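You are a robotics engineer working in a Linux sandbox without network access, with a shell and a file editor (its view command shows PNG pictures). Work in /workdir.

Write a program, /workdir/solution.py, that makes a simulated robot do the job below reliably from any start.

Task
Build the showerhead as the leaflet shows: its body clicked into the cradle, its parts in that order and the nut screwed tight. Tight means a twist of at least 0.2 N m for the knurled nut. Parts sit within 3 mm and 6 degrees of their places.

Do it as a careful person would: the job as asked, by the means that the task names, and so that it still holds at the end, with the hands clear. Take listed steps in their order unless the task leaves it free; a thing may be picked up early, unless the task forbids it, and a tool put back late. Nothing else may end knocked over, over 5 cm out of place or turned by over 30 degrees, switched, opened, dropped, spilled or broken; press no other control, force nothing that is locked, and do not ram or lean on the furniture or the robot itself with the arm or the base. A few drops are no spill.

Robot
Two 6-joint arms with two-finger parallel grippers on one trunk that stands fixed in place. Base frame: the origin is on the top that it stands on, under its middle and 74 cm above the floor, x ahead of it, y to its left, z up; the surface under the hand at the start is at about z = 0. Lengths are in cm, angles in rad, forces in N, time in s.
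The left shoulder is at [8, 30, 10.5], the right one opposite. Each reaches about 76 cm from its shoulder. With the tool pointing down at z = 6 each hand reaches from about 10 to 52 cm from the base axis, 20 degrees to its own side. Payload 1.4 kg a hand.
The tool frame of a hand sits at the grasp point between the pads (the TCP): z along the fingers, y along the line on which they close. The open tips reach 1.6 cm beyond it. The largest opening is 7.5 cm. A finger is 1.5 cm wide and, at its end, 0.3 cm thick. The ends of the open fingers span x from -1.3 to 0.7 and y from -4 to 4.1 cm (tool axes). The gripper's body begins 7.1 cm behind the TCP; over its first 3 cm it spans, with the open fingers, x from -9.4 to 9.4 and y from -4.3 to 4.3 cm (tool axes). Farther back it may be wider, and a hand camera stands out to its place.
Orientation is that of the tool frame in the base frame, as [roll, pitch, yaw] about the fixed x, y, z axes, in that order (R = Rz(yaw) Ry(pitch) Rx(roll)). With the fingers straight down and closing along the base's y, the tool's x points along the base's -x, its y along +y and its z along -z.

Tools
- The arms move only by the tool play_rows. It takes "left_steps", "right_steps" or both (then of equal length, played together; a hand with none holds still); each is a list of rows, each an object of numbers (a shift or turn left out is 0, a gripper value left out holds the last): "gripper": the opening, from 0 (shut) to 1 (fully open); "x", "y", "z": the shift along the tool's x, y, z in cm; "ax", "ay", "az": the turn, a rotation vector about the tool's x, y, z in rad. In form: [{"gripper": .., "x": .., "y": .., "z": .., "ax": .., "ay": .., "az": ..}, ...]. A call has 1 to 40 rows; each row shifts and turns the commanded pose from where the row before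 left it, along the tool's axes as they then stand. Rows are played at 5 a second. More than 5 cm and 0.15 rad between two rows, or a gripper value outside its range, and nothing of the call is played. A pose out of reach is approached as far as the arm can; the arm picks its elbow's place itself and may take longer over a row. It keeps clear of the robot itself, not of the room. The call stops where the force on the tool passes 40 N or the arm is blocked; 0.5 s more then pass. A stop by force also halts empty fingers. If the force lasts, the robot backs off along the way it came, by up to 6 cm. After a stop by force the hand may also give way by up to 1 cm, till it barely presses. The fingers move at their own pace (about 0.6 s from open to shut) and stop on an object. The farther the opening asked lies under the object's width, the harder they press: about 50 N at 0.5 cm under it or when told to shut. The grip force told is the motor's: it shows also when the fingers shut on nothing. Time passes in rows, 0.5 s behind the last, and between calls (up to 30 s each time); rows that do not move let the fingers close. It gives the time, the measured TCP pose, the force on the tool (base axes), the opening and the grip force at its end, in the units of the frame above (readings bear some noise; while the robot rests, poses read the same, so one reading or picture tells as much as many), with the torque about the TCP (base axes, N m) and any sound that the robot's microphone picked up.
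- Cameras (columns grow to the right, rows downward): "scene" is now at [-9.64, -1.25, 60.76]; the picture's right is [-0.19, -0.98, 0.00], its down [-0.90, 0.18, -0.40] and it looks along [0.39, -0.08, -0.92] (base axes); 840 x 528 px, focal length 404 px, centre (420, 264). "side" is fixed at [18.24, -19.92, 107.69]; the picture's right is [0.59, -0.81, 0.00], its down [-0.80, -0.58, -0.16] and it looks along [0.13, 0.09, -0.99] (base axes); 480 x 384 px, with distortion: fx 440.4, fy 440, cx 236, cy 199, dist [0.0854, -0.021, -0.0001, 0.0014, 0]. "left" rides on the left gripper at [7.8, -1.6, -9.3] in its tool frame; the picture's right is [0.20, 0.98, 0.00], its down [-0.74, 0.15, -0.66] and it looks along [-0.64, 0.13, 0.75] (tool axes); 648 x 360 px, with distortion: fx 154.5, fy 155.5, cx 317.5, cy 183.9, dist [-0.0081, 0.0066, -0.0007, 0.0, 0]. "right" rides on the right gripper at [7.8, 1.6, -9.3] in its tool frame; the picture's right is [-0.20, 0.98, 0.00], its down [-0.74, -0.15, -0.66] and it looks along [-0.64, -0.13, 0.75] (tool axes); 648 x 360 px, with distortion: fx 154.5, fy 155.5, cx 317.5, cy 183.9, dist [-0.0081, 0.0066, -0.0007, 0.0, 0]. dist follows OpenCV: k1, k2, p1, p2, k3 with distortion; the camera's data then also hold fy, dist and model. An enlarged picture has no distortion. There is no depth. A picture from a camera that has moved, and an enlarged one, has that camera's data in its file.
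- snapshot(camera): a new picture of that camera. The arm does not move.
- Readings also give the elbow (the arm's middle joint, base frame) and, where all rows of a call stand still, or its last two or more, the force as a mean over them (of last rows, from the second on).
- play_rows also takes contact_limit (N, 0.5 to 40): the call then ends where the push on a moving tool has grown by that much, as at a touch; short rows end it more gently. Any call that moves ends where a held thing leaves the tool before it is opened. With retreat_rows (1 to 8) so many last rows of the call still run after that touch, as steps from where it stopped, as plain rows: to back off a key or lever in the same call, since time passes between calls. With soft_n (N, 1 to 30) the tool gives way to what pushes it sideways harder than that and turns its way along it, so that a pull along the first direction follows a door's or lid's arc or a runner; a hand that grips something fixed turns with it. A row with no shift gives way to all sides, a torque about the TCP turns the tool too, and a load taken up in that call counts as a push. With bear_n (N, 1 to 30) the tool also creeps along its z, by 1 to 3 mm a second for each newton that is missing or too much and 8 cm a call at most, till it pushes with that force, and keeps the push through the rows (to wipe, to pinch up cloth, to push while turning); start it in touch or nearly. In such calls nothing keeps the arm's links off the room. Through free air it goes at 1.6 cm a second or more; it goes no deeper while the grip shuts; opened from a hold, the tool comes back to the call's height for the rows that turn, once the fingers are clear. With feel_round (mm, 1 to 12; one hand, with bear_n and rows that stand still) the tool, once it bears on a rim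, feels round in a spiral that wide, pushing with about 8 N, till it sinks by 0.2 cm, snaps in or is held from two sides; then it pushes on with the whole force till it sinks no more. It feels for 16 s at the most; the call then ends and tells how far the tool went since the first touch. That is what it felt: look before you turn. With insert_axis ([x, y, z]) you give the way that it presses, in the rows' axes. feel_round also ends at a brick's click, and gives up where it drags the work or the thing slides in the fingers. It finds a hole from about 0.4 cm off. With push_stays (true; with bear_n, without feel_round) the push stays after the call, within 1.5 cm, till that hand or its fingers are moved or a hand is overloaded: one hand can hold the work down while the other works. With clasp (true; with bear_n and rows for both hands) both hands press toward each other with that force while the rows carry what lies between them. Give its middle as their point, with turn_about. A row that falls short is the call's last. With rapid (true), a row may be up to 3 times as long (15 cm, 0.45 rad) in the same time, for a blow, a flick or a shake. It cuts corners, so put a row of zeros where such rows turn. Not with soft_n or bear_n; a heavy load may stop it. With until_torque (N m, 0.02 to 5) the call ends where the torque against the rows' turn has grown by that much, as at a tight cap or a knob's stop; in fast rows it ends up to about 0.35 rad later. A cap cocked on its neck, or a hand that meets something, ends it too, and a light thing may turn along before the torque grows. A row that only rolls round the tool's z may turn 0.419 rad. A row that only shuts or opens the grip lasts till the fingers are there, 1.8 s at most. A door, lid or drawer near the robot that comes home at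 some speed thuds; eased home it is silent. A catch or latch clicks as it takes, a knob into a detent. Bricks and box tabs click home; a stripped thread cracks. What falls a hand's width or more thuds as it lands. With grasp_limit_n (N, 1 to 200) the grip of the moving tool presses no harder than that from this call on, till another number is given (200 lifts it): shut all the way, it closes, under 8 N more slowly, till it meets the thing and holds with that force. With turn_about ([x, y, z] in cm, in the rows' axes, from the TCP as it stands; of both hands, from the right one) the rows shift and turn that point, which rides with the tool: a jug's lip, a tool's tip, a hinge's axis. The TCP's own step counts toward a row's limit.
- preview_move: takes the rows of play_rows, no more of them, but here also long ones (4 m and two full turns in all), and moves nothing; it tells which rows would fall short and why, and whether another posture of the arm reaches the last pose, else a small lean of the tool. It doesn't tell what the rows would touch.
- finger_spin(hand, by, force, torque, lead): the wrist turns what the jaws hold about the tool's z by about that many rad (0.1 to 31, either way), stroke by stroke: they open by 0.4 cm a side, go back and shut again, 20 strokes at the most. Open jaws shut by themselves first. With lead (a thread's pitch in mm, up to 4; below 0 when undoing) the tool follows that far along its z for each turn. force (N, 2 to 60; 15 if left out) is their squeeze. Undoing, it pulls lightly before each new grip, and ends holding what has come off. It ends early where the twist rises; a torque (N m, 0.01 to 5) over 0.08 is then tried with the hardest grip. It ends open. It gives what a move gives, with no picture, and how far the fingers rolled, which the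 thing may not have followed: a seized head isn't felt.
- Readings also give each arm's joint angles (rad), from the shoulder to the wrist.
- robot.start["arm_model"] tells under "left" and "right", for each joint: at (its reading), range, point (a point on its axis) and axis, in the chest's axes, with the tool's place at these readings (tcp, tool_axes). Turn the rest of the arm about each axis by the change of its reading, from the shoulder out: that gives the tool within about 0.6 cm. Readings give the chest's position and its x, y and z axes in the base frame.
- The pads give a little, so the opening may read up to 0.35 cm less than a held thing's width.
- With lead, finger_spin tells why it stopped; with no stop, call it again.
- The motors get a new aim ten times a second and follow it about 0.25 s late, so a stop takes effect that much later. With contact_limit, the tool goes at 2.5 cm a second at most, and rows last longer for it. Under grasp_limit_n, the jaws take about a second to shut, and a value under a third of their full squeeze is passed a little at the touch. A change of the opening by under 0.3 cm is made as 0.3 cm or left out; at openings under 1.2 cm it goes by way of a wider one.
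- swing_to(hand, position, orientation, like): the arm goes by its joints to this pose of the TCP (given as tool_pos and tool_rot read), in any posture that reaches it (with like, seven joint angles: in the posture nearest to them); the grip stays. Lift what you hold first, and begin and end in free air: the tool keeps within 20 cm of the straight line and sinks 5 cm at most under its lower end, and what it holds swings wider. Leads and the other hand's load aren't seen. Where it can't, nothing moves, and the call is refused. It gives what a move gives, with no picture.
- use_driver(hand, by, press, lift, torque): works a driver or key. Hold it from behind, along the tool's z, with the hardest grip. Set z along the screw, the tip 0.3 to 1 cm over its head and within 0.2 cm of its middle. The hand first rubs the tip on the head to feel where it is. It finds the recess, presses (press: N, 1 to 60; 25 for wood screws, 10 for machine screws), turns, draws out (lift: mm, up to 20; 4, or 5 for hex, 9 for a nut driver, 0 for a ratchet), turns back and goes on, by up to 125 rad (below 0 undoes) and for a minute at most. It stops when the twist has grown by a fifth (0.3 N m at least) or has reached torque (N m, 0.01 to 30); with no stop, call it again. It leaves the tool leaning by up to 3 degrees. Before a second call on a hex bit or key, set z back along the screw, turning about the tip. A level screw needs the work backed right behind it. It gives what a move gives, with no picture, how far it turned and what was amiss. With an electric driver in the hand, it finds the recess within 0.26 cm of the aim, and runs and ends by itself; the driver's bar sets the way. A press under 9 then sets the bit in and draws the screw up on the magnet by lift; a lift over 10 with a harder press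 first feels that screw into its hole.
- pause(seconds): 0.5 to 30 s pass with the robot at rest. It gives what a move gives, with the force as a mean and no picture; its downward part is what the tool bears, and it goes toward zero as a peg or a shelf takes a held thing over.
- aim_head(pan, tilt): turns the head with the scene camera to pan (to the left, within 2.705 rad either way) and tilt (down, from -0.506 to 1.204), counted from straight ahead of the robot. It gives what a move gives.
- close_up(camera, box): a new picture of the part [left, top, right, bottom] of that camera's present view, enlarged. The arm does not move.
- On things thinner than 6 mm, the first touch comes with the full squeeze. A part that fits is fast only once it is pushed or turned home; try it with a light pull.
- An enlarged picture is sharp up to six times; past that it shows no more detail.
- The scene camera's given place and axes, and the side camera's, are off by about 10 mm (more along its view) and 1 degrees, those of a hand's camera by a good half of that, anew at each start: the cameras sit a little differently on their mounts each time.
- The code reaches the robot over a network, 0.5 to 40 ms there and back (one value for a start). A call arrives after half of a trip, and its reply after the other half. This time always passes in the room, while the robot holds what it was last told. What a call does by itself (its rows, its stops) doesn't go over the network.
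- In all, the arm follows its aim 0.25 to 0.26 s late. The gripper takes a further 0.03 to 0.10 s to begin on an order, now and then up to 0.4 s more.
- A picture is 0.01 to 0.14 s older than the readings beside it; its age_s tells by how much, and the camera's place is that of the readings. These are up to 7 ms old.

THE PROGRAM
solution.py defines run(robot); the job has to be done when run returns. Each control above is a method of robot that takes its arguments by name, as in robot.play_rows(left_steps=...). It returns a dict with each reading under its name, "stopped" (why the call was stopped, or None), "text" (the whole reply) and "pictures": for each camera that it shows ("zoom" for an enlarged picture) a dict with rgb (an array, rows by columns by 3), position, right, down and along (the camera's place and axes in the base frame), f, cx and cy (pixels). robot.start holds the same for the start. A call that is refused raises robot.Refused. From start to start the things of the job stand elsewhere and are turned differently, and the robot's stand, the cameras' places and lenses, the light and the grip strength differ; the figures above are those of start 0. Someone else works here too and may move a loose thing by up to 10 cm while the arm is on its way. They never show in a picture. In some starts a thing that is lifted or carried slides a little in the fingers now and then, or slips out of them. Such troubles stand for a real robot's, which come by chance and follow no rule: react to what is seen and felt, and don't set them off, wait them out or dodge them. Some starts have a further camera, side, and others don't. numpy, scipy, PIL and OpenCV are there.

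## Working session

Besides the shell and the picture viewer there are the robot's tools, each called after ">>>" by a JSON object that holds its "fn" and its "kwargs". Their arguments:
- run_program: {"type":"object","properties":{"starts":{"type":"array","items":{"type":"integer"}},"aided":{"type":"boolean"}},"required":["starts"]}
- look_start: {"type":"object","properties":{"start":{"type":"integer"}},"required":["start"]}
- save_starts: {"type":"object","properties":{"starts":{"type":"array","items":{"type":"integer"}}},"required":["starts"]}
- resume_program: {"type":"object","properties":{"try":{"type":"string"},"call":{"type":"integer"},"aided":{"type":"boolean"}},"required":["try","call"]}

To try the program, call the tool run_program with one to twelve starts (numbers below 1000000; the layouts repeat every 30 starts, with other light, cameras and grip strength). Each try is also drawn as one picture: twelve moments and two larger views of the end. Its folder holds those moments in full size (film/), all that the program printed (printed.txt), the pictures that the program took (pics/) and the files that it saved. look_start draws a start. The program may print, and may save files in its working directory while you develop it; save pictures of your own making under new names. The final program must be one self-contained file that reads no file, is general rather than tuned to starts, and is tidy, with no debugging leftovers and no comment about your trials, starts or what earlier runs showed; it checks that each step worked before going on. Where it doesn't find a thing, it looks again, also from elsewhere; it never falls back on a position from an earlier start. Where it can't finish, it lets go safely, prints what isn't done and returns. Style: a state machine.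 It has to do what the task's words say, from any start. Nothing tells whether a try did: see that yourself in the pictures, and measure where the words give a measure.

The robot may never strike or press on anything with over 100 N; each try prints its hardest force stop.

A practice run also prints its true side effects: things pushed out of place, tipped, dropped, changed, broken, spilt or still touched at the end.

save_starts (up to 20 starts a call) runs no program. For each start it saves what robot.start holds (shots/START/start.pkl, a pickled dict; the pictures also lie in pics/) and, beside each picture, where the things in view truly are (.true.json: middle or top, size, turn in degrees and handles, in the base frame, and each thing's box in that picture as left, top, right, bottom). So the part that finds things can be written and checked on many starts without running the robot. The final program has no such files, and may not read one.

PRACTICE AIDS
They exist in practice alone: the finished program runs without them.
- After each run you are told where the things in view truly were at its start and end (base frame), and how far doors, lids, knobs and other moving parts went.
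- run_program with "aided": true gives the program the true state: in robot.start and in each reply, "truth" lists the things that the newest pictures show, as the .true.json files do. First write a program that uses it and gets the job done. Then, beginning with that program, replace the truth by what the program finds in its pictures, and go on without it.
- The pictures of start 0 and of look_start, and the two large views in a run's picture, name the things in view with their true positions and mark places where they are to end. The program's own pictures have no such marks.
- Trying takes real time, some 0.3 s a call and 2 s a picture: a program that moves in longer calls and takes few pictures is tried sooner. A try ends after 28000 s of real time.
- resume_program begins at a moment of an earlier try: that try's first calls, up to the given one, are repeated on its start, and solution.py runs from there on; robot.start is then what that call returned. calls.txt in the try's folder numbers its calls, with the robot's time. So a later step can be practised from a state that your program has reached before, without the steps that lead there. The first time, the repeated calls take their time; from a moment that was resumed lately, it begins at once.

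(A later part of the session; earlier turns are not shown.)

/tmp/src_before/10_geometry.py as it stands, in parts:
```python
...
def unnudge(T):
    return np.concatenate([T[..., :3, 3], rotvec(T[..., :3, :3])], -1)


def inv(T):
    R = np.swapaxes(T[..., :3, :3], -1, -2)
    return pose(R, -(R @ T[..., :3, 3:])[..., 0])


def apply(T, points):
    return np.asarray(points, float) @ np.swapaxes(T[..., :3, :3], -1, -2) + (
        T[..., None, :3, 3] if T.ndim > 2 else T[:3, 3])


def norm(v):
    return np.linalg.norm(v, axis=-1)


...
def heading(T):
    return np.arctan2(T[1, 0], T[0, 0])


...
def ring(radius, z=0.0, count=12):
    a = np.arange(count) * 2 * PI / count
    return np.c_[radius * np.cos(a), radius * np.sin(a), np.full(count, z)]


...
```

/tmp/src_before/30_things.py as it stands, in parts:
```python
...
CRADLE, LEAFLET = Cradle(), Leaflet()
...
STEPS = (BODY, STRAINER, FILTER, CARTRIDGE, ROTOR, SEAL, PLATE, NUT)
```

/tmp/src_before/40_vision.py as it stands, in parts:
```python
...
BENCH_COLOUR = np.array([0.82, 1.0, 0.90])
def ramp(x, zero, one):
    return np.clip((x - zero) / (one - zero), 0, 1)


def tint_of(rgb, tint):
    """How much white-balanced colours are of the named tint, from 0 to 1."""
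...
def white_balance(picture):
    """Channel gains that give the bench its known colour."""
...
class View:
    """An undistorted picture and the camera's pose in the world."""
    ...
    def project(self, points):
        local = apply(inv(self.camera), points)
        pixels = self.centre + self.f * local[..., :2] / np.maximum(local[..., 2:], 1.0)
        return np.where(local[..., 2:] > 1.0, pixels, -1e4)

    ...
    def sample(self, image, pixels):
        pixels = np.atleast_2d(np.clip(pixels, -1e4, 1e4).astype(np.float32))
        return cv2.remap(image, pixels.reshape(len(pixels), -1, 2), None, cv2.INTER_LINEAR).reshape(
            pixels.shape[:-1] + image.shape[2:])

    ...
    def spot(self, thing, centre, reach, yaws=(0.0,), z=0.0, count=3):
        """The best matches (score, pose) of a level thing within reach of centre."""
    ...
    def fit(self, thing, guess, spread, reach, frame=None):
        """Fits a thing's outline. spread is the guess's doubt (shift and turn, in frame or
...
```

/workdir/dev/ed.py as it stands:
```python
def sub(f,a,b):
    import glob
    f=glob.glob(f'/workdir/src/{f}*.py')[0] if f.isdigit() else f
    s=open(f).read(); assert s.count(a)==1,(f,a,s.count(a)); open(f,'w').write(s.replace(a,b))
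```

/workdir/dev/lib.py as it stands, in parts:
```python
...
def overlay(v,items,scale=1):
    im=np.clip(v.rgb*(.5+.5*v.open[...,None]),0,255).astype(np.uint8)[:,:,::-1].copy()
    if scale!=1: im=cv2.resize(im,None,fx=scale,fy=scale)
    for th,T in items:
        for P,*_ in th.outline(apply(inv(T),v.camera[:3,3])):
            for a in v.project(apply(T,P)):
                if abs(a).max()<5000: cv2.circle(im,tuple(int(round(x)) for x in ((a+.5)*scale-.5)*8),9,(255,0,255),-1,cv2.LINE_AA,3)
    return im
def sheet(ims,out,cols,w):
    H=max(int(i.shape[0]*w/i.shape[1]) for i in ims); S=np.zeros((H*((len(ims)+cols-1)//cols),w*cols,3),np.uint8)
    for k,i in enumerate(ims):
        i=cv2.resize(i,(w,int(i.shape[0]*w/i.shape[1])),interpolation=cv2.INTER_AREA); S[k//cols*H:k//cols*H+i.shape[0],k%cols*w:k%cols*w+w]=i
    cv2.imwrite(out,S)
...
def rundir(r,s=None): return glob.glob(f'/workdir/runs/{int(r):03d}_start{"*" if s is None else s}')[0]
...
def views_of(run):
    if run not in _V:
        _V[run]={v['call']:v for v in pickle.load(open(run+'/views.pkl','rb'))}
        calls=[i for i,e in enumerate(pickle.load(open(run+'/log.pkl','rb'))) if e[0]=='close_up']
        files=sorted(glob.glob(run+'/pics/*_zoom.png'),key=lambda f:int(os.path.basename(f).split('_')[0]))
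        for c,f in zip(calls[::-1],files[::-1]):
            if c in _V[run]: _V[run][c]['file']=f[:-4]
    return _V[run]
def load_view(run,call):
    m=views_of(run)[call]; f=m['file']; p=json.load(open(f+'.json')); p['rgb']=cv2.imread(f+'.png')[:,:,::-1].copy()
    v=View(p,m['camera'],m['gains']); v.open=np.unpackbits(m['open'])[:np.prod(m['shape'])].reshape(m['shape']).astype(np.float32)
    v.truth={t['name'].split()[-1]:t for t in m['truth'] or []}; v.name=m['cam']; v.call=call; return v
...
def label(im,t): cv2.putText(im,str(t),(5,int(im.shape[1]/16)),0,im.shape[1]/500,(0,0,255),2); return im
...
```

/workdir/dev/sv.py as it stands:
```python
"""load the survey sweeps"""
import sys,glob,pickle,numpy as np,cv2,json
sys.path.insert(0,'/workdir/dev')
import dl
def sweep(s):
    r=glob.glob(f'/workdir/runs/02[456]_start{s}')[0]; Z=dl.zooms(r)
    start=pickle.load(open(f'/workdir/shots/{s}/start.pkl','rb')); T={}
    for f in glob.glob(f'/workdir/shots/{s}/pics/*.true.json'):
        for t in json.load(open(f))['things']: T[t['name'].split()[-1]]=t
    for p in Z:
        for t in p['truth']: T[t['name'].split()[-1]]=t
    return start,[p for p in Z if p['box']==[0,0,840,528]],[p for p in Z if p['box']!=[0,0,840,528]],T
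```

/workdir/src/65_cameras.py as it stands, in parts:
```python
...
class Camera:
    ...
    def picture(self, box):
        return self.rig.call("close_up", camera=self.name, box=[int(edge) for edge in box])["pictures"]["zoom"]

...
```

```bash
cd /workdir/dev && cat exam.py t7.py world.py; python - <<'E'
from lib import *
G={}
for r in sorted(glob.glob('/workdir/runs/031_*'))+sorted(glob.glob('/workdir/runs/029_*')):
    for m in views_of(r).values(): G[r,m['cam']]=m['gains']
G=np.array(list(G.values())); print(len(G),G.min(0),G.max(0),G.std(0))
E
```

```text
"""re-run examine's core on logged views, near the true places"""
from lib import *
import collections
TH={p.name:p for p in STEPS}
def cases(runs,limit=6):
    for run in sorted(sum((glob.glob(f'/workdir/runs/{r:03d}_*') for r in runs),[])):
        if not os.path.exists(run+'/views.pkl'): continue
        n=collections.Counter(); truth={}
        for c,m in views_of(run).items():
            for t in m['truth'] or []: truth[t['name'].split()[-1]]=t
            f=m.get('fits',[])
            if f and f[0][0] in TH and list(f[0][4])[:2]==[.5,.5] and f[0][5]==.7 and 'file' in m:
                for name in ([f[0][0]] if f[0][0] not in('strainer','filter') else ['strainer','filter']):
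                    if name in truth and norm(true_pose(truth[name])[:2,3]-f[0][1][:2,3])<1.2 and n[name,m['cam']=='scene']<limit:
                        n[name,m['cam']=='scene']+=1; yield run,c,TH[name],f[0][1],true_pose(truth[name])
if __name__=='__main__':
    R=collections.defaultdict(list)
    for run,c,part,guess,P in cases([27,28,29],3):
        v=load_view(run,c); score,T=v.spot(part,guess[:2,3],1.5,z=guess[2,3],count=1)[0]
        fit=v.fit(part,T,[0.5,0.5,0.15,0.005,0.005,0],.7)
        R[part.name,v.name=='scene'].append((np.sqrt(score)*fit.share,score,fit.share,run.split('start')[1],c))
    for k in sorted(R):
        r=sorted(R[k]); print(k,len(r),'med %.2f'%r[len(r)//2][0],' '.join('%.2f(%.2f,%.2f %s:%d)'%x for x in r[:4]))
from world import *
import time
for s in map(int,sys.argv[1:]) if len(sys.argv)>1 else range(30):
    rig,room,H=world(s); t=time.time(); out=f'{s:2d} '
    for p in STEPS:
        h,spot=H.choose(p,room.places[p])
        out+=f'{p.name[:3]} '+(f'{h.arm.hand[0]}{tilt_of(h.grip)*100:.0f}/{h.cost:.0f}' if np.isfinite(h.cost) else 'XXX')+('*' if spot is not None else '')+' '
        room.places.pop(p)
        if p is BODY: room.places[BODY]=room.places[CRADLE]@shift(z=1.2)
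        elif p is STRAINER: q=H.presser(p,h.arm); out+=f'(p{tilt_of(q.grip)*100:.0f}/{q.cost:.0f}) '
    h,span=H.screwer(); print(out,'screw',h.arm.hand[0],'%.2f'%tilt_of(h.grip),'%.1f'%span,'%.0fs'%(time.time()-t),flush=True)
"""offline world of a layout, from the truth and the sweeps"""
from lib import *
LAY=pickle.load(open('/workdir/tmp/lay.pkl','rb'))
class FakeRobot:
    def __init__(s,start): s.start=start
def world(s):
    rig=Rig(FakeRobot(pickle.load(open(f'/workdir/shots/{s}/start.pkl','rb')))); room=Room(rig.arms); L=LAY[s]; T=L['T']
    leaf=true_pose(T['leaflet']); C=L['C']
    if apply(inv(C),leaf[:3,3])[1]<0: C=C@flat(2*CRADLE.MIDDLE,0,PI)
    room.places={CRADLE:C,LEAFLET:leaf}|{p:true_pose(T[p.name]) for p in STEPS}
    room.walls=[solid(C,[(0,-1,0)],[(0,50,0)])]; room.bench=apply(C,np.insert(patch(-55,70,-36,46,4.),2,0,1))
    holds=Holds(room); holds.arms=rig.arms
    return rig,room,holds
def tilt_of(g): return np.arctan2(-g[2,0],-g[2,2])
63 [0.91 1.   0.91] [1.06 1.   1.11] [0.03 0.   0.04]
```

```bash
cd /workdir/dev && cat > expo.py <<'E'
"""logged fits again, with the exposure changed: expo.py factor runs..."""
from lib import *
import collections
TH={p.name:p for p in STEPS}|{'cradle':CRADLE}
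def exposed(run,c,k):
    m=views_of(run)[c]; p=json.load(open(m['file']+'.json')); p['rgb']=np.clip(cv2.imread(m['file']+'.png')[:,:,::-1]*k,0,255).astype(np.uint8)
    return p,m
k=float(sys.argv[1]); R=collections.defaultdict(list); WB={}
for s in sys.argv[2:]:
    run=rundir(31,s); n=collections.Counter()
    for c,m in views_of(run).items():
        f=m.get('fits',[])
        if not f or 'file' not in m or f[0][0] not in TH: continue
        name,guess,res,share,spread,reach,frame=f[0]
        key=(name,'head' if m['cam']=='scene' else 'hand','%.1f'%reach)
        if (share<.5 and k!=1) or n[key]>=3: continue
        n[key]+=1
        if (run,m['cam']) not in WB:
            WB[run,m['cam']]=white_balance(dict(rgb=np.clip(cv2.imread(run+f"/pics/000_{m['cam']}.png")[:,:,::-1]*k,0,255).astype(np.uint8)))
        p,m=exposed(run,c,k); v=View(p,m['camera'],WB[run,m['cam']]); v.open=np.unpackbits(m['open'])[:np.prod(m['shape'])].reshape(m['shape']).astype(np.float32)
        th=TH[name]; sc=1
        if reach==.7 and list(spread)[0]==.5: sc,guess=v.spot(th,guess[:2,3],1.5,z=guess[2,3],count=1)[0]
        if reach==1.2: sc,guess=v.spot(th,guess[:2,3],2,heading(guess)+np.linspace(-.06,.06,5),count=1)[0]
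        r=v.fit(th,guess,spread,reach,frame)
        R[key].append((share,r.share,norm((r.pose-res)[:3,3]),sc))
for key in sorted(R):
    a=np.array(R[key]); print('%-28s n %2d share %.2f -> %.2f (min %.2f) moved %.2f max %.2f score %.2f'%(' '.join(key),len(a),np.median(a[:,0]),np.median(a[:,1]),a[:,1].min(),np.median(a[:,2]),a[:,2].max(),np.median(a[:,3])))
E
time python expo.py 1.65 34 40 49 36
```

```text
body hand 0.3                n 12 share 0.93 -> 0.93 (min 0.76) moved 0.02 max 0.07 score 1.00
body hand 0.4                n  4 share 0.85 -> 0.81 (min 0.62) moved 0.03 max 0.05 score 1.00
body hand 0.7                n  8 share 0.92 -> 0.89 (min 0.77) moved 0.04 max 0.14 score 0.75
body head 0.7                n  8 share 0.99 -> 0.99 (min 0.98) moved 0.09 max 0.20 score 0.86
cartridge hand 0.3           n 12 share 0.98 -> 0.84 (min 0.43) moved 0.02 max 0.04 score 1.00
cartridge hand 0.4           n  4 share 0.97 -> 0.91 (min 0.78) moved 0.06 max 0.07 score 1.00
cartridge hand 0.7           n  8 share 1.00 -> 0.94 (min 0.42) moved 0.07 max 0.59 score 0.91
cartridge head 0.7           n  8 share 0.99 -> 0.99 (min 0.28) moved 0.20 max 0.51 score 0.95
cradle hand 0.5              n 12 share 0.86 -> 0.26 (min 0.01) moved 0.04 max 0.12 score 1.00
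cradle hand 1.2              n 12 share 0.92 -> 0.52 (min 0.13) moved 0.76 max 2.61 score 0.31
cradle head 1.2              n 12 share 0.97 -> 0.55 (min 0.40) moved 0.68 max 1.70 score 0.51
filter hand 0.3              n 12 share 0.96 -> 0.94 (min 0.57) moved 0.01 max 0.02 score 1.00
filter hand 0.4              n  4 share 1.00 -> 1.00 (min 1.00) moved 0.03 max 0.05 score 1.00
filter hand 0.7              n  8 share 1.00 -> 1.00 (min 0.96) moved 0.02 max 0.08 score 0.99
filter head 0.7              n  7 share 1.00 -> 1.00 (min 0.18) moved 0.14 max 1.64 score 1.00
nut hand 0.4                 n  4 share 0.91 -> 0.88 (min 0.87) moved 0.03 max 0.09 score 1.00
nut hand 0.5                 n 12 share 0.82 -> 0.82 (min 0.79) moved 0.00 max 0.01 score 1.00
nut hand 0.7                 n  8 share 0.94 -> 0.97 (min 0.94) moved 0.03 max 0.09 score 0.99
nut head 0.7                 n  6 share 1.00 -> 1.00 (min 1.00) moved 0.06 max 0.14 score 1.00
plate hand 0.3               n 12 share 0.89 -> 0.87 (min 0.02) moved 0.00 max 0.06 score 1.00
plate hand 0.4               n  4 share 0.93 -> 0.92 (min 0.10) moved 0.00 max 0.29 score 1.00
plate hand 0.7               n  8 share 0.94 -> 0.96 (min 0.12) moved 0.01 max 0.93 score 0.93
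plate head 0.7               n  6 share 0.91 -> 0.91 (min 0.84) moved 0.01 max 0.03 score 0.99
rotor hand 0.3               n 12 share 0.98 -> 0.97 (min 0.91) moved 0.01 max 0.02 score 1.00
rotor hand 0.4               n  4 share 1.00 -> 1.00 (min 1.00) moved 0.02 max 0.03 score 1.00
rotor hand 0.7               n  8 share 0.99 -> 1.00 (min 0.99) moved 0.03 max 0.08 score 0.72
rotor head 0.7               n  5 share 1.00 -> 1.00 (min 1.00) moved 0.14 max 0.21 score 0.63
seal hand 0.4                n  5 share 0.97 -> 0.71 (min 0.12) moved 0.02 max 0.17 score 1.00
seal hand 0.5                n 12 share 0.71 -> 0.60 (min 0.06) moved 0.01 max 0.22 score 1.00
seal hand 0.7                n  9 share 1.00 -> 0.28 (min 0.07) moved 0.22 max 0.47 score 0.52
seal head 0.7                n  7 share 1.00 -> 0.97 (min 0.28) moved 0.00 max 0.49 score 0.57
strainer hand 0.3            n 12 share 0.98 -> 0.97 (min 0.53) moved 0.00 max 0.02 score 1.00
strainer hand 0.4            n  4 share 1.00 -> 1.00 (min 0.62) moved 0.01 max 0.03 score 1.00
strainer hand 0.7            n  8 share 1.00 -> 1.00 (min 0.22) moved 0.01 max 0.52 score 1.00
strainer head 0.7            n 10 share 1.00 -> 1.00 (min 0.86) moved 0.03 max 0.15 score 1.00
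real	0m13.381s
user	0m9.485s
sys	0m0.569s
```

```bash
cd /workdir && cp -r src tmp/src_031 && cat dev/ed.py && python - <<'E'
import sys; sys.path.insert(0,'dev')
from ed import sub
sub('40','''def tint_of(rgb, tint):
    """How much white-balanced colours are of the named tint, from 0 to 1."""''','''def tint_of(rgb, tint, white):
    """How much balanced colours are of the named tint, from 0 to 1. They are clipped at white."""''')
sub('40','''        return ramp(red, 0.01, 0.04) * ramp(warm, 0.05, 0.1)
''','''        blown = ramp(g / white, 0.93, 0.97) * ramp(r / white, 0.9, 0.94)
        return np.maximum(ramp(red, 0.01, 0.04) * ramp(warm, 0.05, 0.1), blown)
''')
sub('40','np.maximum(total - 480, 0) / 1800','np.maximum(total / white - 1.88, 0) / 7')
sub('40','tint_of(rgb, others[tint]))','tint_of(rgb, others[tint], white))')
sub('40','''    """Channel gains that give the bench its known colour."""''','''    """Channel gains that give the bench its known colour and tone down a glaring picture."""''')
sub('40','''    return (BENCH_COLOUR / colour).astype(np.float32)''','''    level = np.median(np.r_[rgb[norm(chroma - colour) < 0.05, 1], BENCH_LEVEL])
    return (BENCH_COLOUR / colour * min(BENCH_LEVEL / level, 1)).astype(np.float32)''')
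sub('40','BENCH_COLOUR = np.array([0.82, 1.0, 0.90])','BENCH_COLOUR, BENCH_LEVEL = np.array([0.82, 1.0, 0.90]), 165')
sub('40','''        self.camera, self.f = camera, picture["f"]
''','''        self.camera, self.f, self.white = camera, picture["f"], 255 * gains[1]
''')
sub('40','tint_of(self.sample(self.rgb, pixels), tint)','tint_of(self.sample(self.rgb, pixels), tint, self.white)')
sub('40','inside = tint_of(colours, tint)','inside = tint_of(colours, tint, self.white)')
E
cd dev; python expo.py 1.65 34 40 49 36 | grep "cradle\|seal\|cartr"; echo; python expo.py 1 34 40 49 36 43 56 46 60
```

```text
def sub(f,a,b):
    import glob
    f=glob.glob(f'/workdir/src/{f}*.py')[0] if f.isdigit() else f
    s=open(f).read(); assert s.count(a)==1,(f,a,s.count(a)); open(f,'w').write(s.replace(a,b))
cartridge hand 0.3           n 12 share 0.98 -> 0.87 (min 0.43) moved 0.02 max 0.04 score 1.00
cartridge hand 0.4           n  4 share 0.97 -> 0.93 (min 0.79) moved 0.05 max 0.07 score 1.00
cartridge hand 0.7           n  8 share 1.00 -> 0.96 (min 0.42) moved 0.07 max 0.57 score 0.91
cartridge head 0.7           n  8 share 0.99 -> 1.00 (min 0.26) moved 0.21 max 0.51 score 0.94
cradle hand 0.5              n 12 share 0.86 -> 0.44 (min 0.24) moved 0.05 max 0.10 score 1.00
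cradle hand 1.2              n 12 share 0.92 -> 0.82 (min 0.09) moved 0.21 max 2.61 score 0.66
cradle head 1.2              n 12 share 0.97 -> 0.93 (min 0.90) moved 0.34 max 0.52 score 0.82
seal hand 0.4                n  5 share 0.97 -> 0.97 (min 0.12) moved 0.01 max 0.06 score 1.00
seal hand 0.5                n 12 share 0.71 -> 0.66 (min 0.06) moved 0.00 max 0.22 score 1.00
seal hand 0.7                n  9 share 1.00 -> 0.38 (min 0.07) moved 0.20 max 0.47 score 0.61
seal head 0.7                n  7 share 1.00 -> 1.00 (min 0.96) moved 0.00 max 0.01 score 0.81

body hand 0.3                n 21 share 0.90 -> 0.89 (min 0.56) moved 0.00 max 0.03 score 1.00
body hand 0.4                n  9 share 0.81 -> 0.81 (min 0.50) moved 0.00 max 0.02 score 1.00
body hand 0.7                n 17 share 0.88 -> 0.88 (min 0.10) moved 0.00 max 2.05 score 0.74
body head 0.7                n 20 share 0.98 -> 0.98 (min 0.91) moved 0.00 max 1.78 score 0.90
cartridge hand 0.3           n 21 share 0.98 -> 0.98 (min 0.91) moved 0.00 max 0.00 score 1.00
cartridge hand 0.4           n  7 share 0.99 -> 0.99 (min 0.93) moved 0.00 max 0.00 score 1.00
cartridge hand 0.7           n 14 share 1.00 -> 1.00 (min 0.93) moved 0.00 max 0.00 score 0.96
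cartridge head 0.7           n 15 share 0.99 -> 0.99 (min 0.93) moved 0.00 max 1.15 score 0.96
cradle hand 0.5              n 21 share 0.88 -> 0.51 (min 0.24) moved 0.00 max 0.02 score 1.00
cradle hand 1.2              n 24 share 0.90 -> 0.90 (min 0.52) moved 0.00 max 2.15 score 0.72
cradle head 1.2              n 24 share 0.96 -> 0.96 (min 0.92) moved 0.00 max 0.01 score 0.89
filter hand 0.3              n 21 share 0.98 -> 0.98 (min 0.78) moved 0.00 max 0.00 score 1.00
filter hand 0.4              n  7 share 1.00 -> 1.00 (min 1.00) moved 0.00 max 0.00 score 1.00
filter hand 0.7              n 14 share 1.00 -> 1.00 (min 1.00) moved 0.00 max 0.00 score 0.99
filter head 0.7              n 19 share 0.48 -> 0.29 (min 0.16) moved 0.00 max 2.19 score 0.54
nut hand 0.4                 n  7 share 0.92 -> 0.92 (min 0.88) moved 0.00 max 0.00 score 1.00
nut hand 0.5                 n 21 share 0.84 -> 0.84 (min 0.75) moved 0.00 max 0.00 score 1.00
nut hand 0.7                 n 14 share 0.96 -> 0.96 (min 0.91) moved 0.00 max 0.00 score 0.99
nut head 0.7                 n 13 share 1.00 -> 1.00 (min 0.95) moved 0.00 max 0.00 score 1.00
plate hand 0.3               n 21 share 0.89 -> 0.89 (min 0.32) moved 0.00 max 0.01 score 1.00
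plate hand 0.4               n  7 share 0.93 -> 0.93 (min 0.76) moved 0.00 max 0.00 score 1.00
plate hand 0.7               n 14 share 0.95 -> 0.95 (min 0.91) moved 0.00 max 0.00 score 0.98
plate head 0.7               n 14 share 0.91 -> 0.91 (min 0.00) moved 0.00 max 0.25 score 0.99
rotor hand 0.3               n 21 share 0.98 -> 0.98 (min 0.88) moved 0.00 max 0.00 score 1.00
rotor hand 0.4               n  7 share 1.00 -> 1.00 (min 0.93) moved 0.00 max 0.00 score 1.00
rotor hand 0.7               n 14 share 0.99 -> 0.99 (min 0.86) moved 0.00 max 0.00 score 0.74
rotor head 0.7               n 18 share 0.99 -> 0.99 (min 0.06) moved 0.00 max 0.29 score 0.56
seal hand 0.4                n 10 share 1.00 -> 1.00 (min 0.82) moved 0.00 max 0.01 score 1.00
seal hand 0.5                n 21 share 0.69 -> 0.68 (min 0.53) moved 0.00 max 0.07 score 1.00
seal hand 0.7                n 16 share 0.99 -> 0.99 (min 0.00) moved 0.00 max 2.12 score 0.87
seal head 0.7                n 15 share 1.00 -> 1.00 (min 0.89) moved 0.00 max 0.01 score 0.81
strainer hand 0.3            n 21 share 0.97 -> 0.97 (min 0.81) moved 0.00 max 0.00 score 1.00
strainer hand 0.4            n  7 share 1.00 -> 1.00 (min 0.97) moved 0.00 max 0.00 score 1.00
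strainer hand 0.7            n 14 share 1.00 -> 1.00 (min 0.97) moved 0.00 max 0.00 score 1.00
strainer head 0.7            n 22 share 0.55 -> 0.58 (min 0.32) moved 0.00 max 1.79 score 0.53
```

```bash
cd /workdir/dev && cat > ex8.py <<'E'
from lib import *
for run in sorted(glob.glob('/workdir/runs/031_*')):
    out=[]
    for c,m in views_of(run).items():
        f=m.get('fits',[])
        if f and f[0][0]=='seal' and f[0][3]>.7 and f[0][5]==.7 and 'file' in m:
            v=load_view(run,c); P=apply(f[0][2],np.r_[ring(.75,.8,24)]); t=v.sample(v.rgb,v.project(P)).sum(1)+30
            b=v.sample(v.rgb,v.project(apply(f[0][2],ring(2.,0,24))))[:,1]
            st=cv2.imread(run+f"/pics/000_{m['cam']}.png")[:,:,::-1].copy()
            out.append('%s %d/%d b%d g%.2f'%(m['cam'][0],np.median(t),np.percentile(t,85),np.median(b),white_balance(dict(rgb=st))[1]))
    print(run[-2:],' | '.join(out[:5]))
print(white_balance(dict(rgb=cv2.imread(rundir(31,46)+"/pics/000_right.png")[:,:,::-1].copy())))
E
python ex8.py
```

```text
34 s 190/192 b130 g1.00 | r 195/201 b138 g1.00 | r 185/193 b138 g1.00
36 s 219/222 b150 g0.88 | s 233/238 b159 g0.88 | l 185/186 b129 g0.94 | l 203/205 b142 g0.94 | l 174/186 b136 g0.94
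40 s 181/182 b122 g1.00 | s 186/188 b124 g1.00 | l 188/190 b128 g1.00 | l 154/160 b113 g1.00
41 s 226/230 b158 g0.92
43 s 299/302 b181 g0.97 | s 289/293 b174 g0.97 | r 207/211 b137 g0.95 | r 132/158 b150 g0.95
44 s 203/204 b142 g1.00 | r 221/226 b155 g1.00 | r 218/222 b162 g1.00
46 s 239/242 b161 g1.00
47 s 228/236 b154 g1.00 | s 228/232 b152 g1.00 | l 254/257 b151 g1.00 | l 195/217 b129 g1.00
49 s 187/190 b127 g1.00 | s 173/175 b118 g1.00 | r 267/275 b148 g0.94 | r 254/267 b139 g0.94
54 s 235/236 b150 g1.00 | s 246/247 b159 g1.00 | r 240/242 b168 g0.98 | r 185/211 b150 g0.98
56 s 230/231 b153 g1.00 | s 225/228 b142 g1.00 | r 197/201 b141 g0.93 | r 163/173 b134 g0.93
60 s 240/244 b160 g1.00 | s 171/177 b116 g1.00 | r 215/220 b141 g1.00 | r 169/181 b121 g1.00 | s 242/244 b160 g1.00
[0.84 0.84 0.83]
```

```bash
cd /workdir && python - <<'E'
import sys; sys.path.insert(0,'dev')
from ed import sub
sub('40','ramp(total, 330, 240)','ramp(total, 400, 300)')
E
cd dev; sed -i 's/n\[key\]>=3/n[key]>=(9 if name=="seal" else 3)/' expo.py; python expo.py 1.65 34 40 49 36 | grep "seal"; echo; python expo.py 1 34 40 49 36 43 56 46 60 44 47 54| grep seal;  python expo.py .65 34 40 49 36 | awk '$10<0.8 || $12<0.5'; python - <<'E'
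from lib import *
r=rundir(31,46); g=white_balance(dict(rgb=cv2.imread(r+"/pics/000_right.png")[:,:,::-1].copy())); ims=[]
C=None
for c in (145,148,151,154,157,160,163):
    m=views_of(r)[c]; m['gains']=g; v=load_view(r,c)
    C=C if C is not None else [f for f in views_of(r)[140]['fits']][0][2]
    _,T=v.spot(CRADLE,C[:2,3],5,heading(C)+np.linspace(-.03,.03,9)*5,count=1)[0]; f=v.fit(CRADLE,T,[2,2,2,.1,.1,.1],1.2)
    print(c,'%.2f %.2f'%(_,f.share),unnudge(inv(C)@f.pose)); ims.append(label(overlay(v,[(CRADLE,f.pose)]),c))
sheet(ims[:6],'/workdir/tmp/a.png',3,600)
E
```

```text
seal hand 0.4                n  5 share 0.97 -> 0.97 (min 0.14) moved 0.00 max 0.06 score 1.00
seal hand 0.5                n 25 share 0.71 -> 0.71 (min 0.05) moved 0.00 max 0.10 score 1.00
seal hand 0.7                n 11 share 1.00 -> 0.96 (min 0.11) moved 0.00 max 0.44 score 0.85
seal head 0.7                n  7 share 1.00 -> 1.00 (min 0.96) moved 0.00 max 0.01 score 0.81

seal hand 0.4                n 13 share 1.00 -> 1.00 (min 0.86) moved 0.00 max 0.01 score 1.00
seal hand 0.5                n 62 share 0.70 -> 0.71 (min 0.53) moved 0.00 max 0.09 score 1.00
seal hand 0.7                n 30 share 0.99 -> 1.00 (min 0.00) moved 0.00 max 2.12 score 0.88
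seal head 0.7                n 33 share 0.96 -> 0.96 (min 0.24) moved 0.00 max 1.61 score 0.73
body hand 0.3                n 12 share 0.93 -> 0.91 (min 0.84) moved 0.00 max 0.01 score 1.00
body hand 0.4                n  4 share 0.85 -> 0.84 (min 0.72) moved 0.00 max 0.00 score 1.00
body hand 0.7                n  8 share 0.92 -> 0.90 (min 0.75) moved 0.00 max 0.00 score 0.73
body head 0.7                n  8 share 0.99 -> 0.97 (min 0.87) moved 0.00 max 0.13 score 0.82
cartridge hand 0.3           n 12 share 0.98 -> 0.97 (min 0.91) moved 0.00 max 0.00 score 1.00
cartridge hand 0.4           n  4 share 0.97 -> 0.97 (min 0.93) moved 0.00 max 0.00 score 1.00
cartridge hand 0.7           n  8 share 1.00 -> 1.00 (min 0.94) moved 0.00 max 0.01 score 0.92
cartridge head 0.7           n  8 share 0.99 -> 0.99 (min 0.97) moved 0.00 max 0.02 score 0.92
cradle hand 0.5              n 12 share 0.86 -> 0.41 (min 0.24) moved 0.00 max 0.01 score 1.00
cradle hand 1.2              n 12 share 0.92 -> 0.92 (min 0.66) moved 0.00 max 1.55 score 0.80
cradle head 1.2              n 12 share 0.97 -> 0.97 (min 0.94) moved 0.01 max 0.02 score 0.90
filter hand 0.3              n 12 share 0.96 -> 0.96 (min 0.78) moved 0.00 max 0.00 score 1.00
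filter hand 0.4              n  4 share 1.00 -> 1.00 (min 1.00) moved 0.00 max 0.00 score 1.00
filter hand 0.7              n  8 share 1.00 -> 1.00 (min 1.00) moved 0.00 max 0.00 score 0.99
filter head 0.7              n  7 share 1.00 -> 1.00 (min 0.19) moved 0.00 max 1.41 score 1.00
nut hand 0.4                 n  4 share 0.91 -> 0.91 (min 0.86) moved 0.00 max 0.00 score 1.00
nut hand 0.5                 n 12 share 0.82 -> 0.82 (min 0.68) moved 0.00 max 0.01 score 1.00
nut hand 0.7                 n  8 share 0.94 -> 0.94 (min 0.91) moved 0.00 max 0.01 score 0.99
nut head 0.7                 n  6 share 1.00 -> 1.00 (min 0.99) moved 0.01 max 0.01 score 1.00
plate hand 0.3               n 12 share 0.89 -> 0.88 (min 0.78) moved 0.00 max 0.01 score 1.00
plate hand 0.4               n  4 share 0.93 -> 0.92 (min 0.89) moved 0.00 max 0.00 score 1.00
plate hand 0.7               n  8 share 0.94 -> 0.91 (min 0.89) moved 0.00 max 0.00 score 0.96
plate head 0.7               n  6 share 0.91 -> 0.91 (min 0.80) moved 0.00 max 0.01 score 1.00
rotor hand 0.3               n 12 share 0.98 -> 0.98 (min 0.96) moved 0.00 max 0.01 score 1.00
rotor hand 0.4               n  4 share 1.00 -> 1.00 (min 1.00) moved 0.00 max 0.00 score 1.00
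rotor hand 0.7               n  8 share 0.99 -> 0.99 (min 0.96) moved 0.00 max 0.00 score 0.70
rotor head 0.7               n  5 share 1.00 -> 0.99 (min 0.99) moved 0.01 max 0.02 score 0.61
seal hand 0.4                n  5 share 0.97 -> 0.97 (min 0.89) moved 0.00 max 0.01 score 1.00
seal hand 0.5                n 25 share 0.71 -> 0.73 (min 0.54) moved 0.00 max 0.07 score 1.00
seal hand 0.7                n 11 share 1.00 -> 1.00 (min 0.93) moved 0.00 max 0.01 score 0.89
seal head 0.7                n  7 share 1.00 -> 1.00 (min 0.96) moved 0.00 max 0.01 score 0.82
strainer hand 0.3            n 12 share 0.98 -> 0.98 (min 0.82) moved 0.00 max 0.00 score 1.00
strainer hand 0.4            n  4 share 1.00 -> 0.99 (min 0.99) moved 0.00 max 0.00 score 1.00
strainer hand 0.7            n  8 share 1.00 -> 1.00 (min 0.97) moved 0.00 max 0.00 score 1.00
strainer head 0.7            n 10 share 1.00 -> 1.00 (min 0.89) moved 0.00 max 0.01 score 1.00
145 0.64 0.56 [ 1.57 -1.21 -0.44 -0.03 -0.02  0.03]
148 0.72 0.88 [ 0.44  0.02 -1.09 -0.04 -0.03  0.03]
151 0.62 0.79 [ 1.32 -0.36 -0.49 -0.01 -0.03  0.04]
154 0.56 0.33 [ 2.34 -0.9  -0.75 -0.02  0.01  0.03]
157 0.74 0.71 [ 2.51 -1.83 -0.61 -0.08 -0.02  0.03]
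160 0.77 0.59 [ 0.44  0.29 -0.96 -0.03 -0.03  0.02]
163 0.69 0.63 [ 0.59 -1.42 -0.96 -0.02 -0.02  0.04]
```

View /workdir/tmp/a.png

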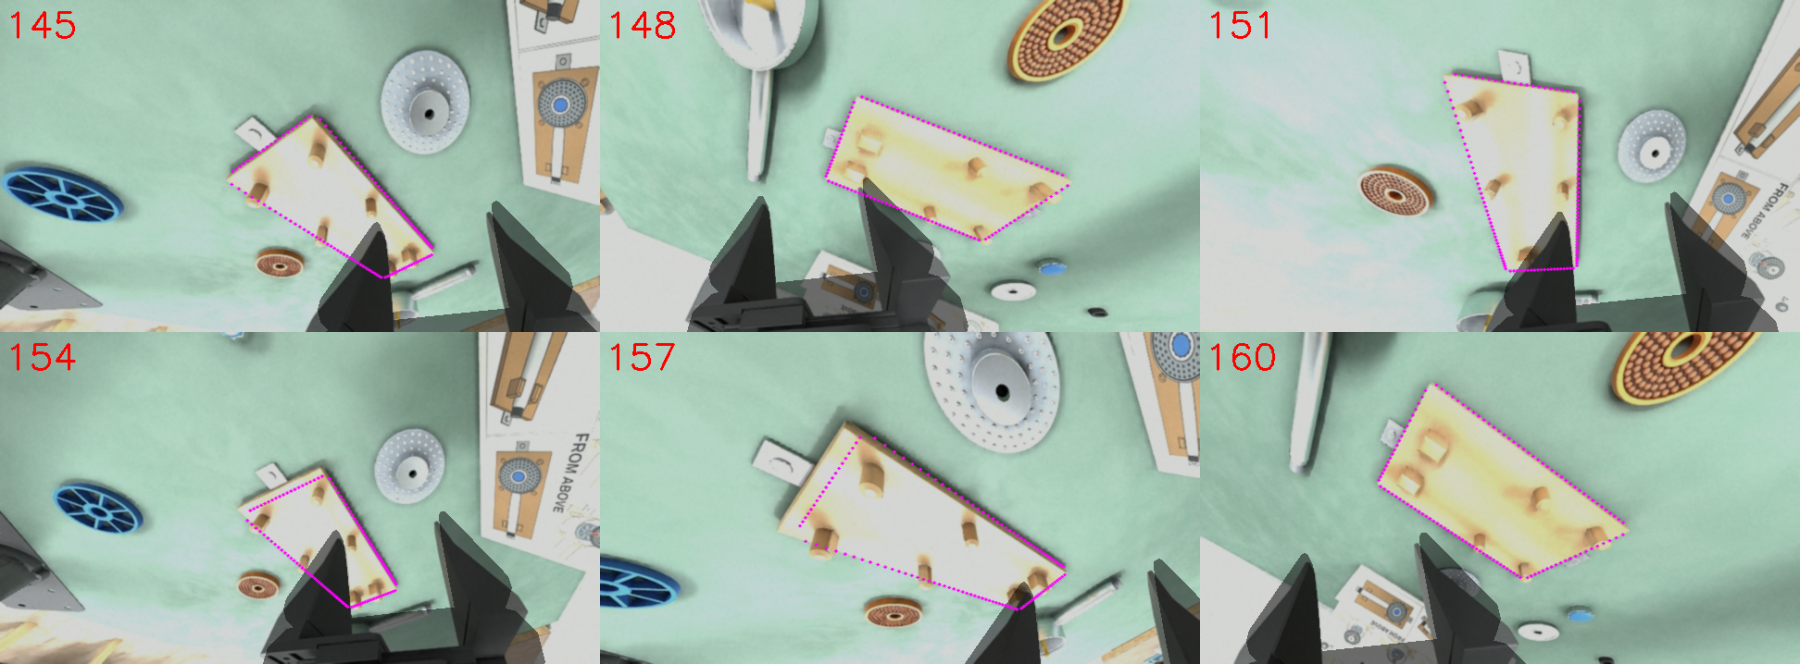

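```bash
cd /workdir/dev && python - <<'E'
from lib import *
r=rundir(31,46); g=white_balance(dict(rgb=cv2.imread(r+"/pics/000_right.png")[:,:,::-1].copy())); ims=[]
C=views_of(r)[140]['fits'][0][2]
def both(v,T):
    return [v.fit(CRADLE,T,[2,2,2,.1,.1,.1],x) for x in (1.2,2.0,3.0)]
for c in (145,148,151,154,157,160,163):
    m=views_of(r)[c]; m['gains']=g; v=load_view(r,c)
    _,T=v.spot(CRADLE,C[:2,3],5,heading(C)+np.linspace(-.03,.03,9)*5,count=1)[0]
    F=both(v,T); print(c,[round(f.share,2) for f in F],[unnudge(inv(C)@f.pose)[:3] for f in F])
S=[]
for r in sorted(glob.glob('/workdir/runs/031_*')):
    for c,m in views_of(r).items():
        f=m.get('fits',[])
        if f and f[0][0]=='cradle' and f[0][5]==1.2 and m['cam']!='scene' and not ('46' in r[-2:] and m['cam']=='right'):
            v=load_view(r,c); F=both(v,f[0][1]); s=[x.share for x in F]; S.append(s)
            if max(s)-min(s)>.08 or max(s)<.55: print(r[-2:],c,np.round(s,2),np.round([norm((x.pose-F[0].pose)[:3,3]) for x in F],2))
print(np.mean(S,0),len(S))
E
```

```text
145 [np.float64(0.56), np.float64(0.58), np.float64(0.57)] [array([ 1.57, -1.21, -0.44]), array([ 1.57, -1.2 , -0.42]), array([ 1.57, -1.2 , -0.43])]
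148 [np.float64(0.88), np.float64(0.87), np.float64(0.88)] [array([ 0.44,  0.02, -1.09]), array([ 0.44,  0.02, -1.09]), array([ 0.43,  0.02, -1.09])]
151 [np.float64(0.79), np.float64(0.79), np.float64(0.78)] [array([ 1.32, -0.36, -0.49]), array([ 1.32, -0.35, -0.47]), array([ 1.32, -0.35, -0.47])]
154 [np.float64(0.33), np.float64(0.32), np.float64(0.32)] [array([ 2.34, -0.9 , -0.75]), array([ 2.32, -0.86, -0.71]), array([ 2.34, -0.88, -0.75])]
157 [np.float64(0.71), np.float64(0.83), np.float64(0.82)] [array([ 2.51, -1.83, -0.61]), array([ 1.48, -1.41, -0.04]), array([ 1.48, -1.41, -0.04])]
160 [np.float64(0.59), np.float64(0.6), np.float64(0.61)] [array([ 0.44,  0.29, -0.96]), array([ 0.44,  0.29, -0.96]), array([ 0.44,  0.27, -0.93])]
163 [np.float64(0.63), np.float64(0.64), np.float64(0.63)] [array([ 0.59, -1.42, -0.96]), array([ 0.59, -1.44, -0.98]), array([ 0.59, -1.43, -0.96])]
36 82 [0.56 0.89 0.89] [0.   1.92 1.92]
44 118 [0.62 0.87 0.86] [0.   1.39 1.4 ]
44 135 [0.79 0.95 0.97] [0.   0.65 0.65]
46 129 [0.42 0.48 0.46] [0.   0.48 0.48]
54 108 [0.53 0.72 0.75] [0.  0.7 0.7]
56 65 [0.56 0.78 0.76] [0.   0.32 0.32]
60 122 [0.38 0.87 0.87] [0.   2.33 2.35]
60 125 [0.56 0.86 0.86] [0.   1.16 1.16]
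60 128 [0.62 0.99 0.99] [0.   1.34 1.35]
60 138 [0.52 0.51 0.52] [0.   0.13 0.06]
[0.86 0.88 0.88] 202
```

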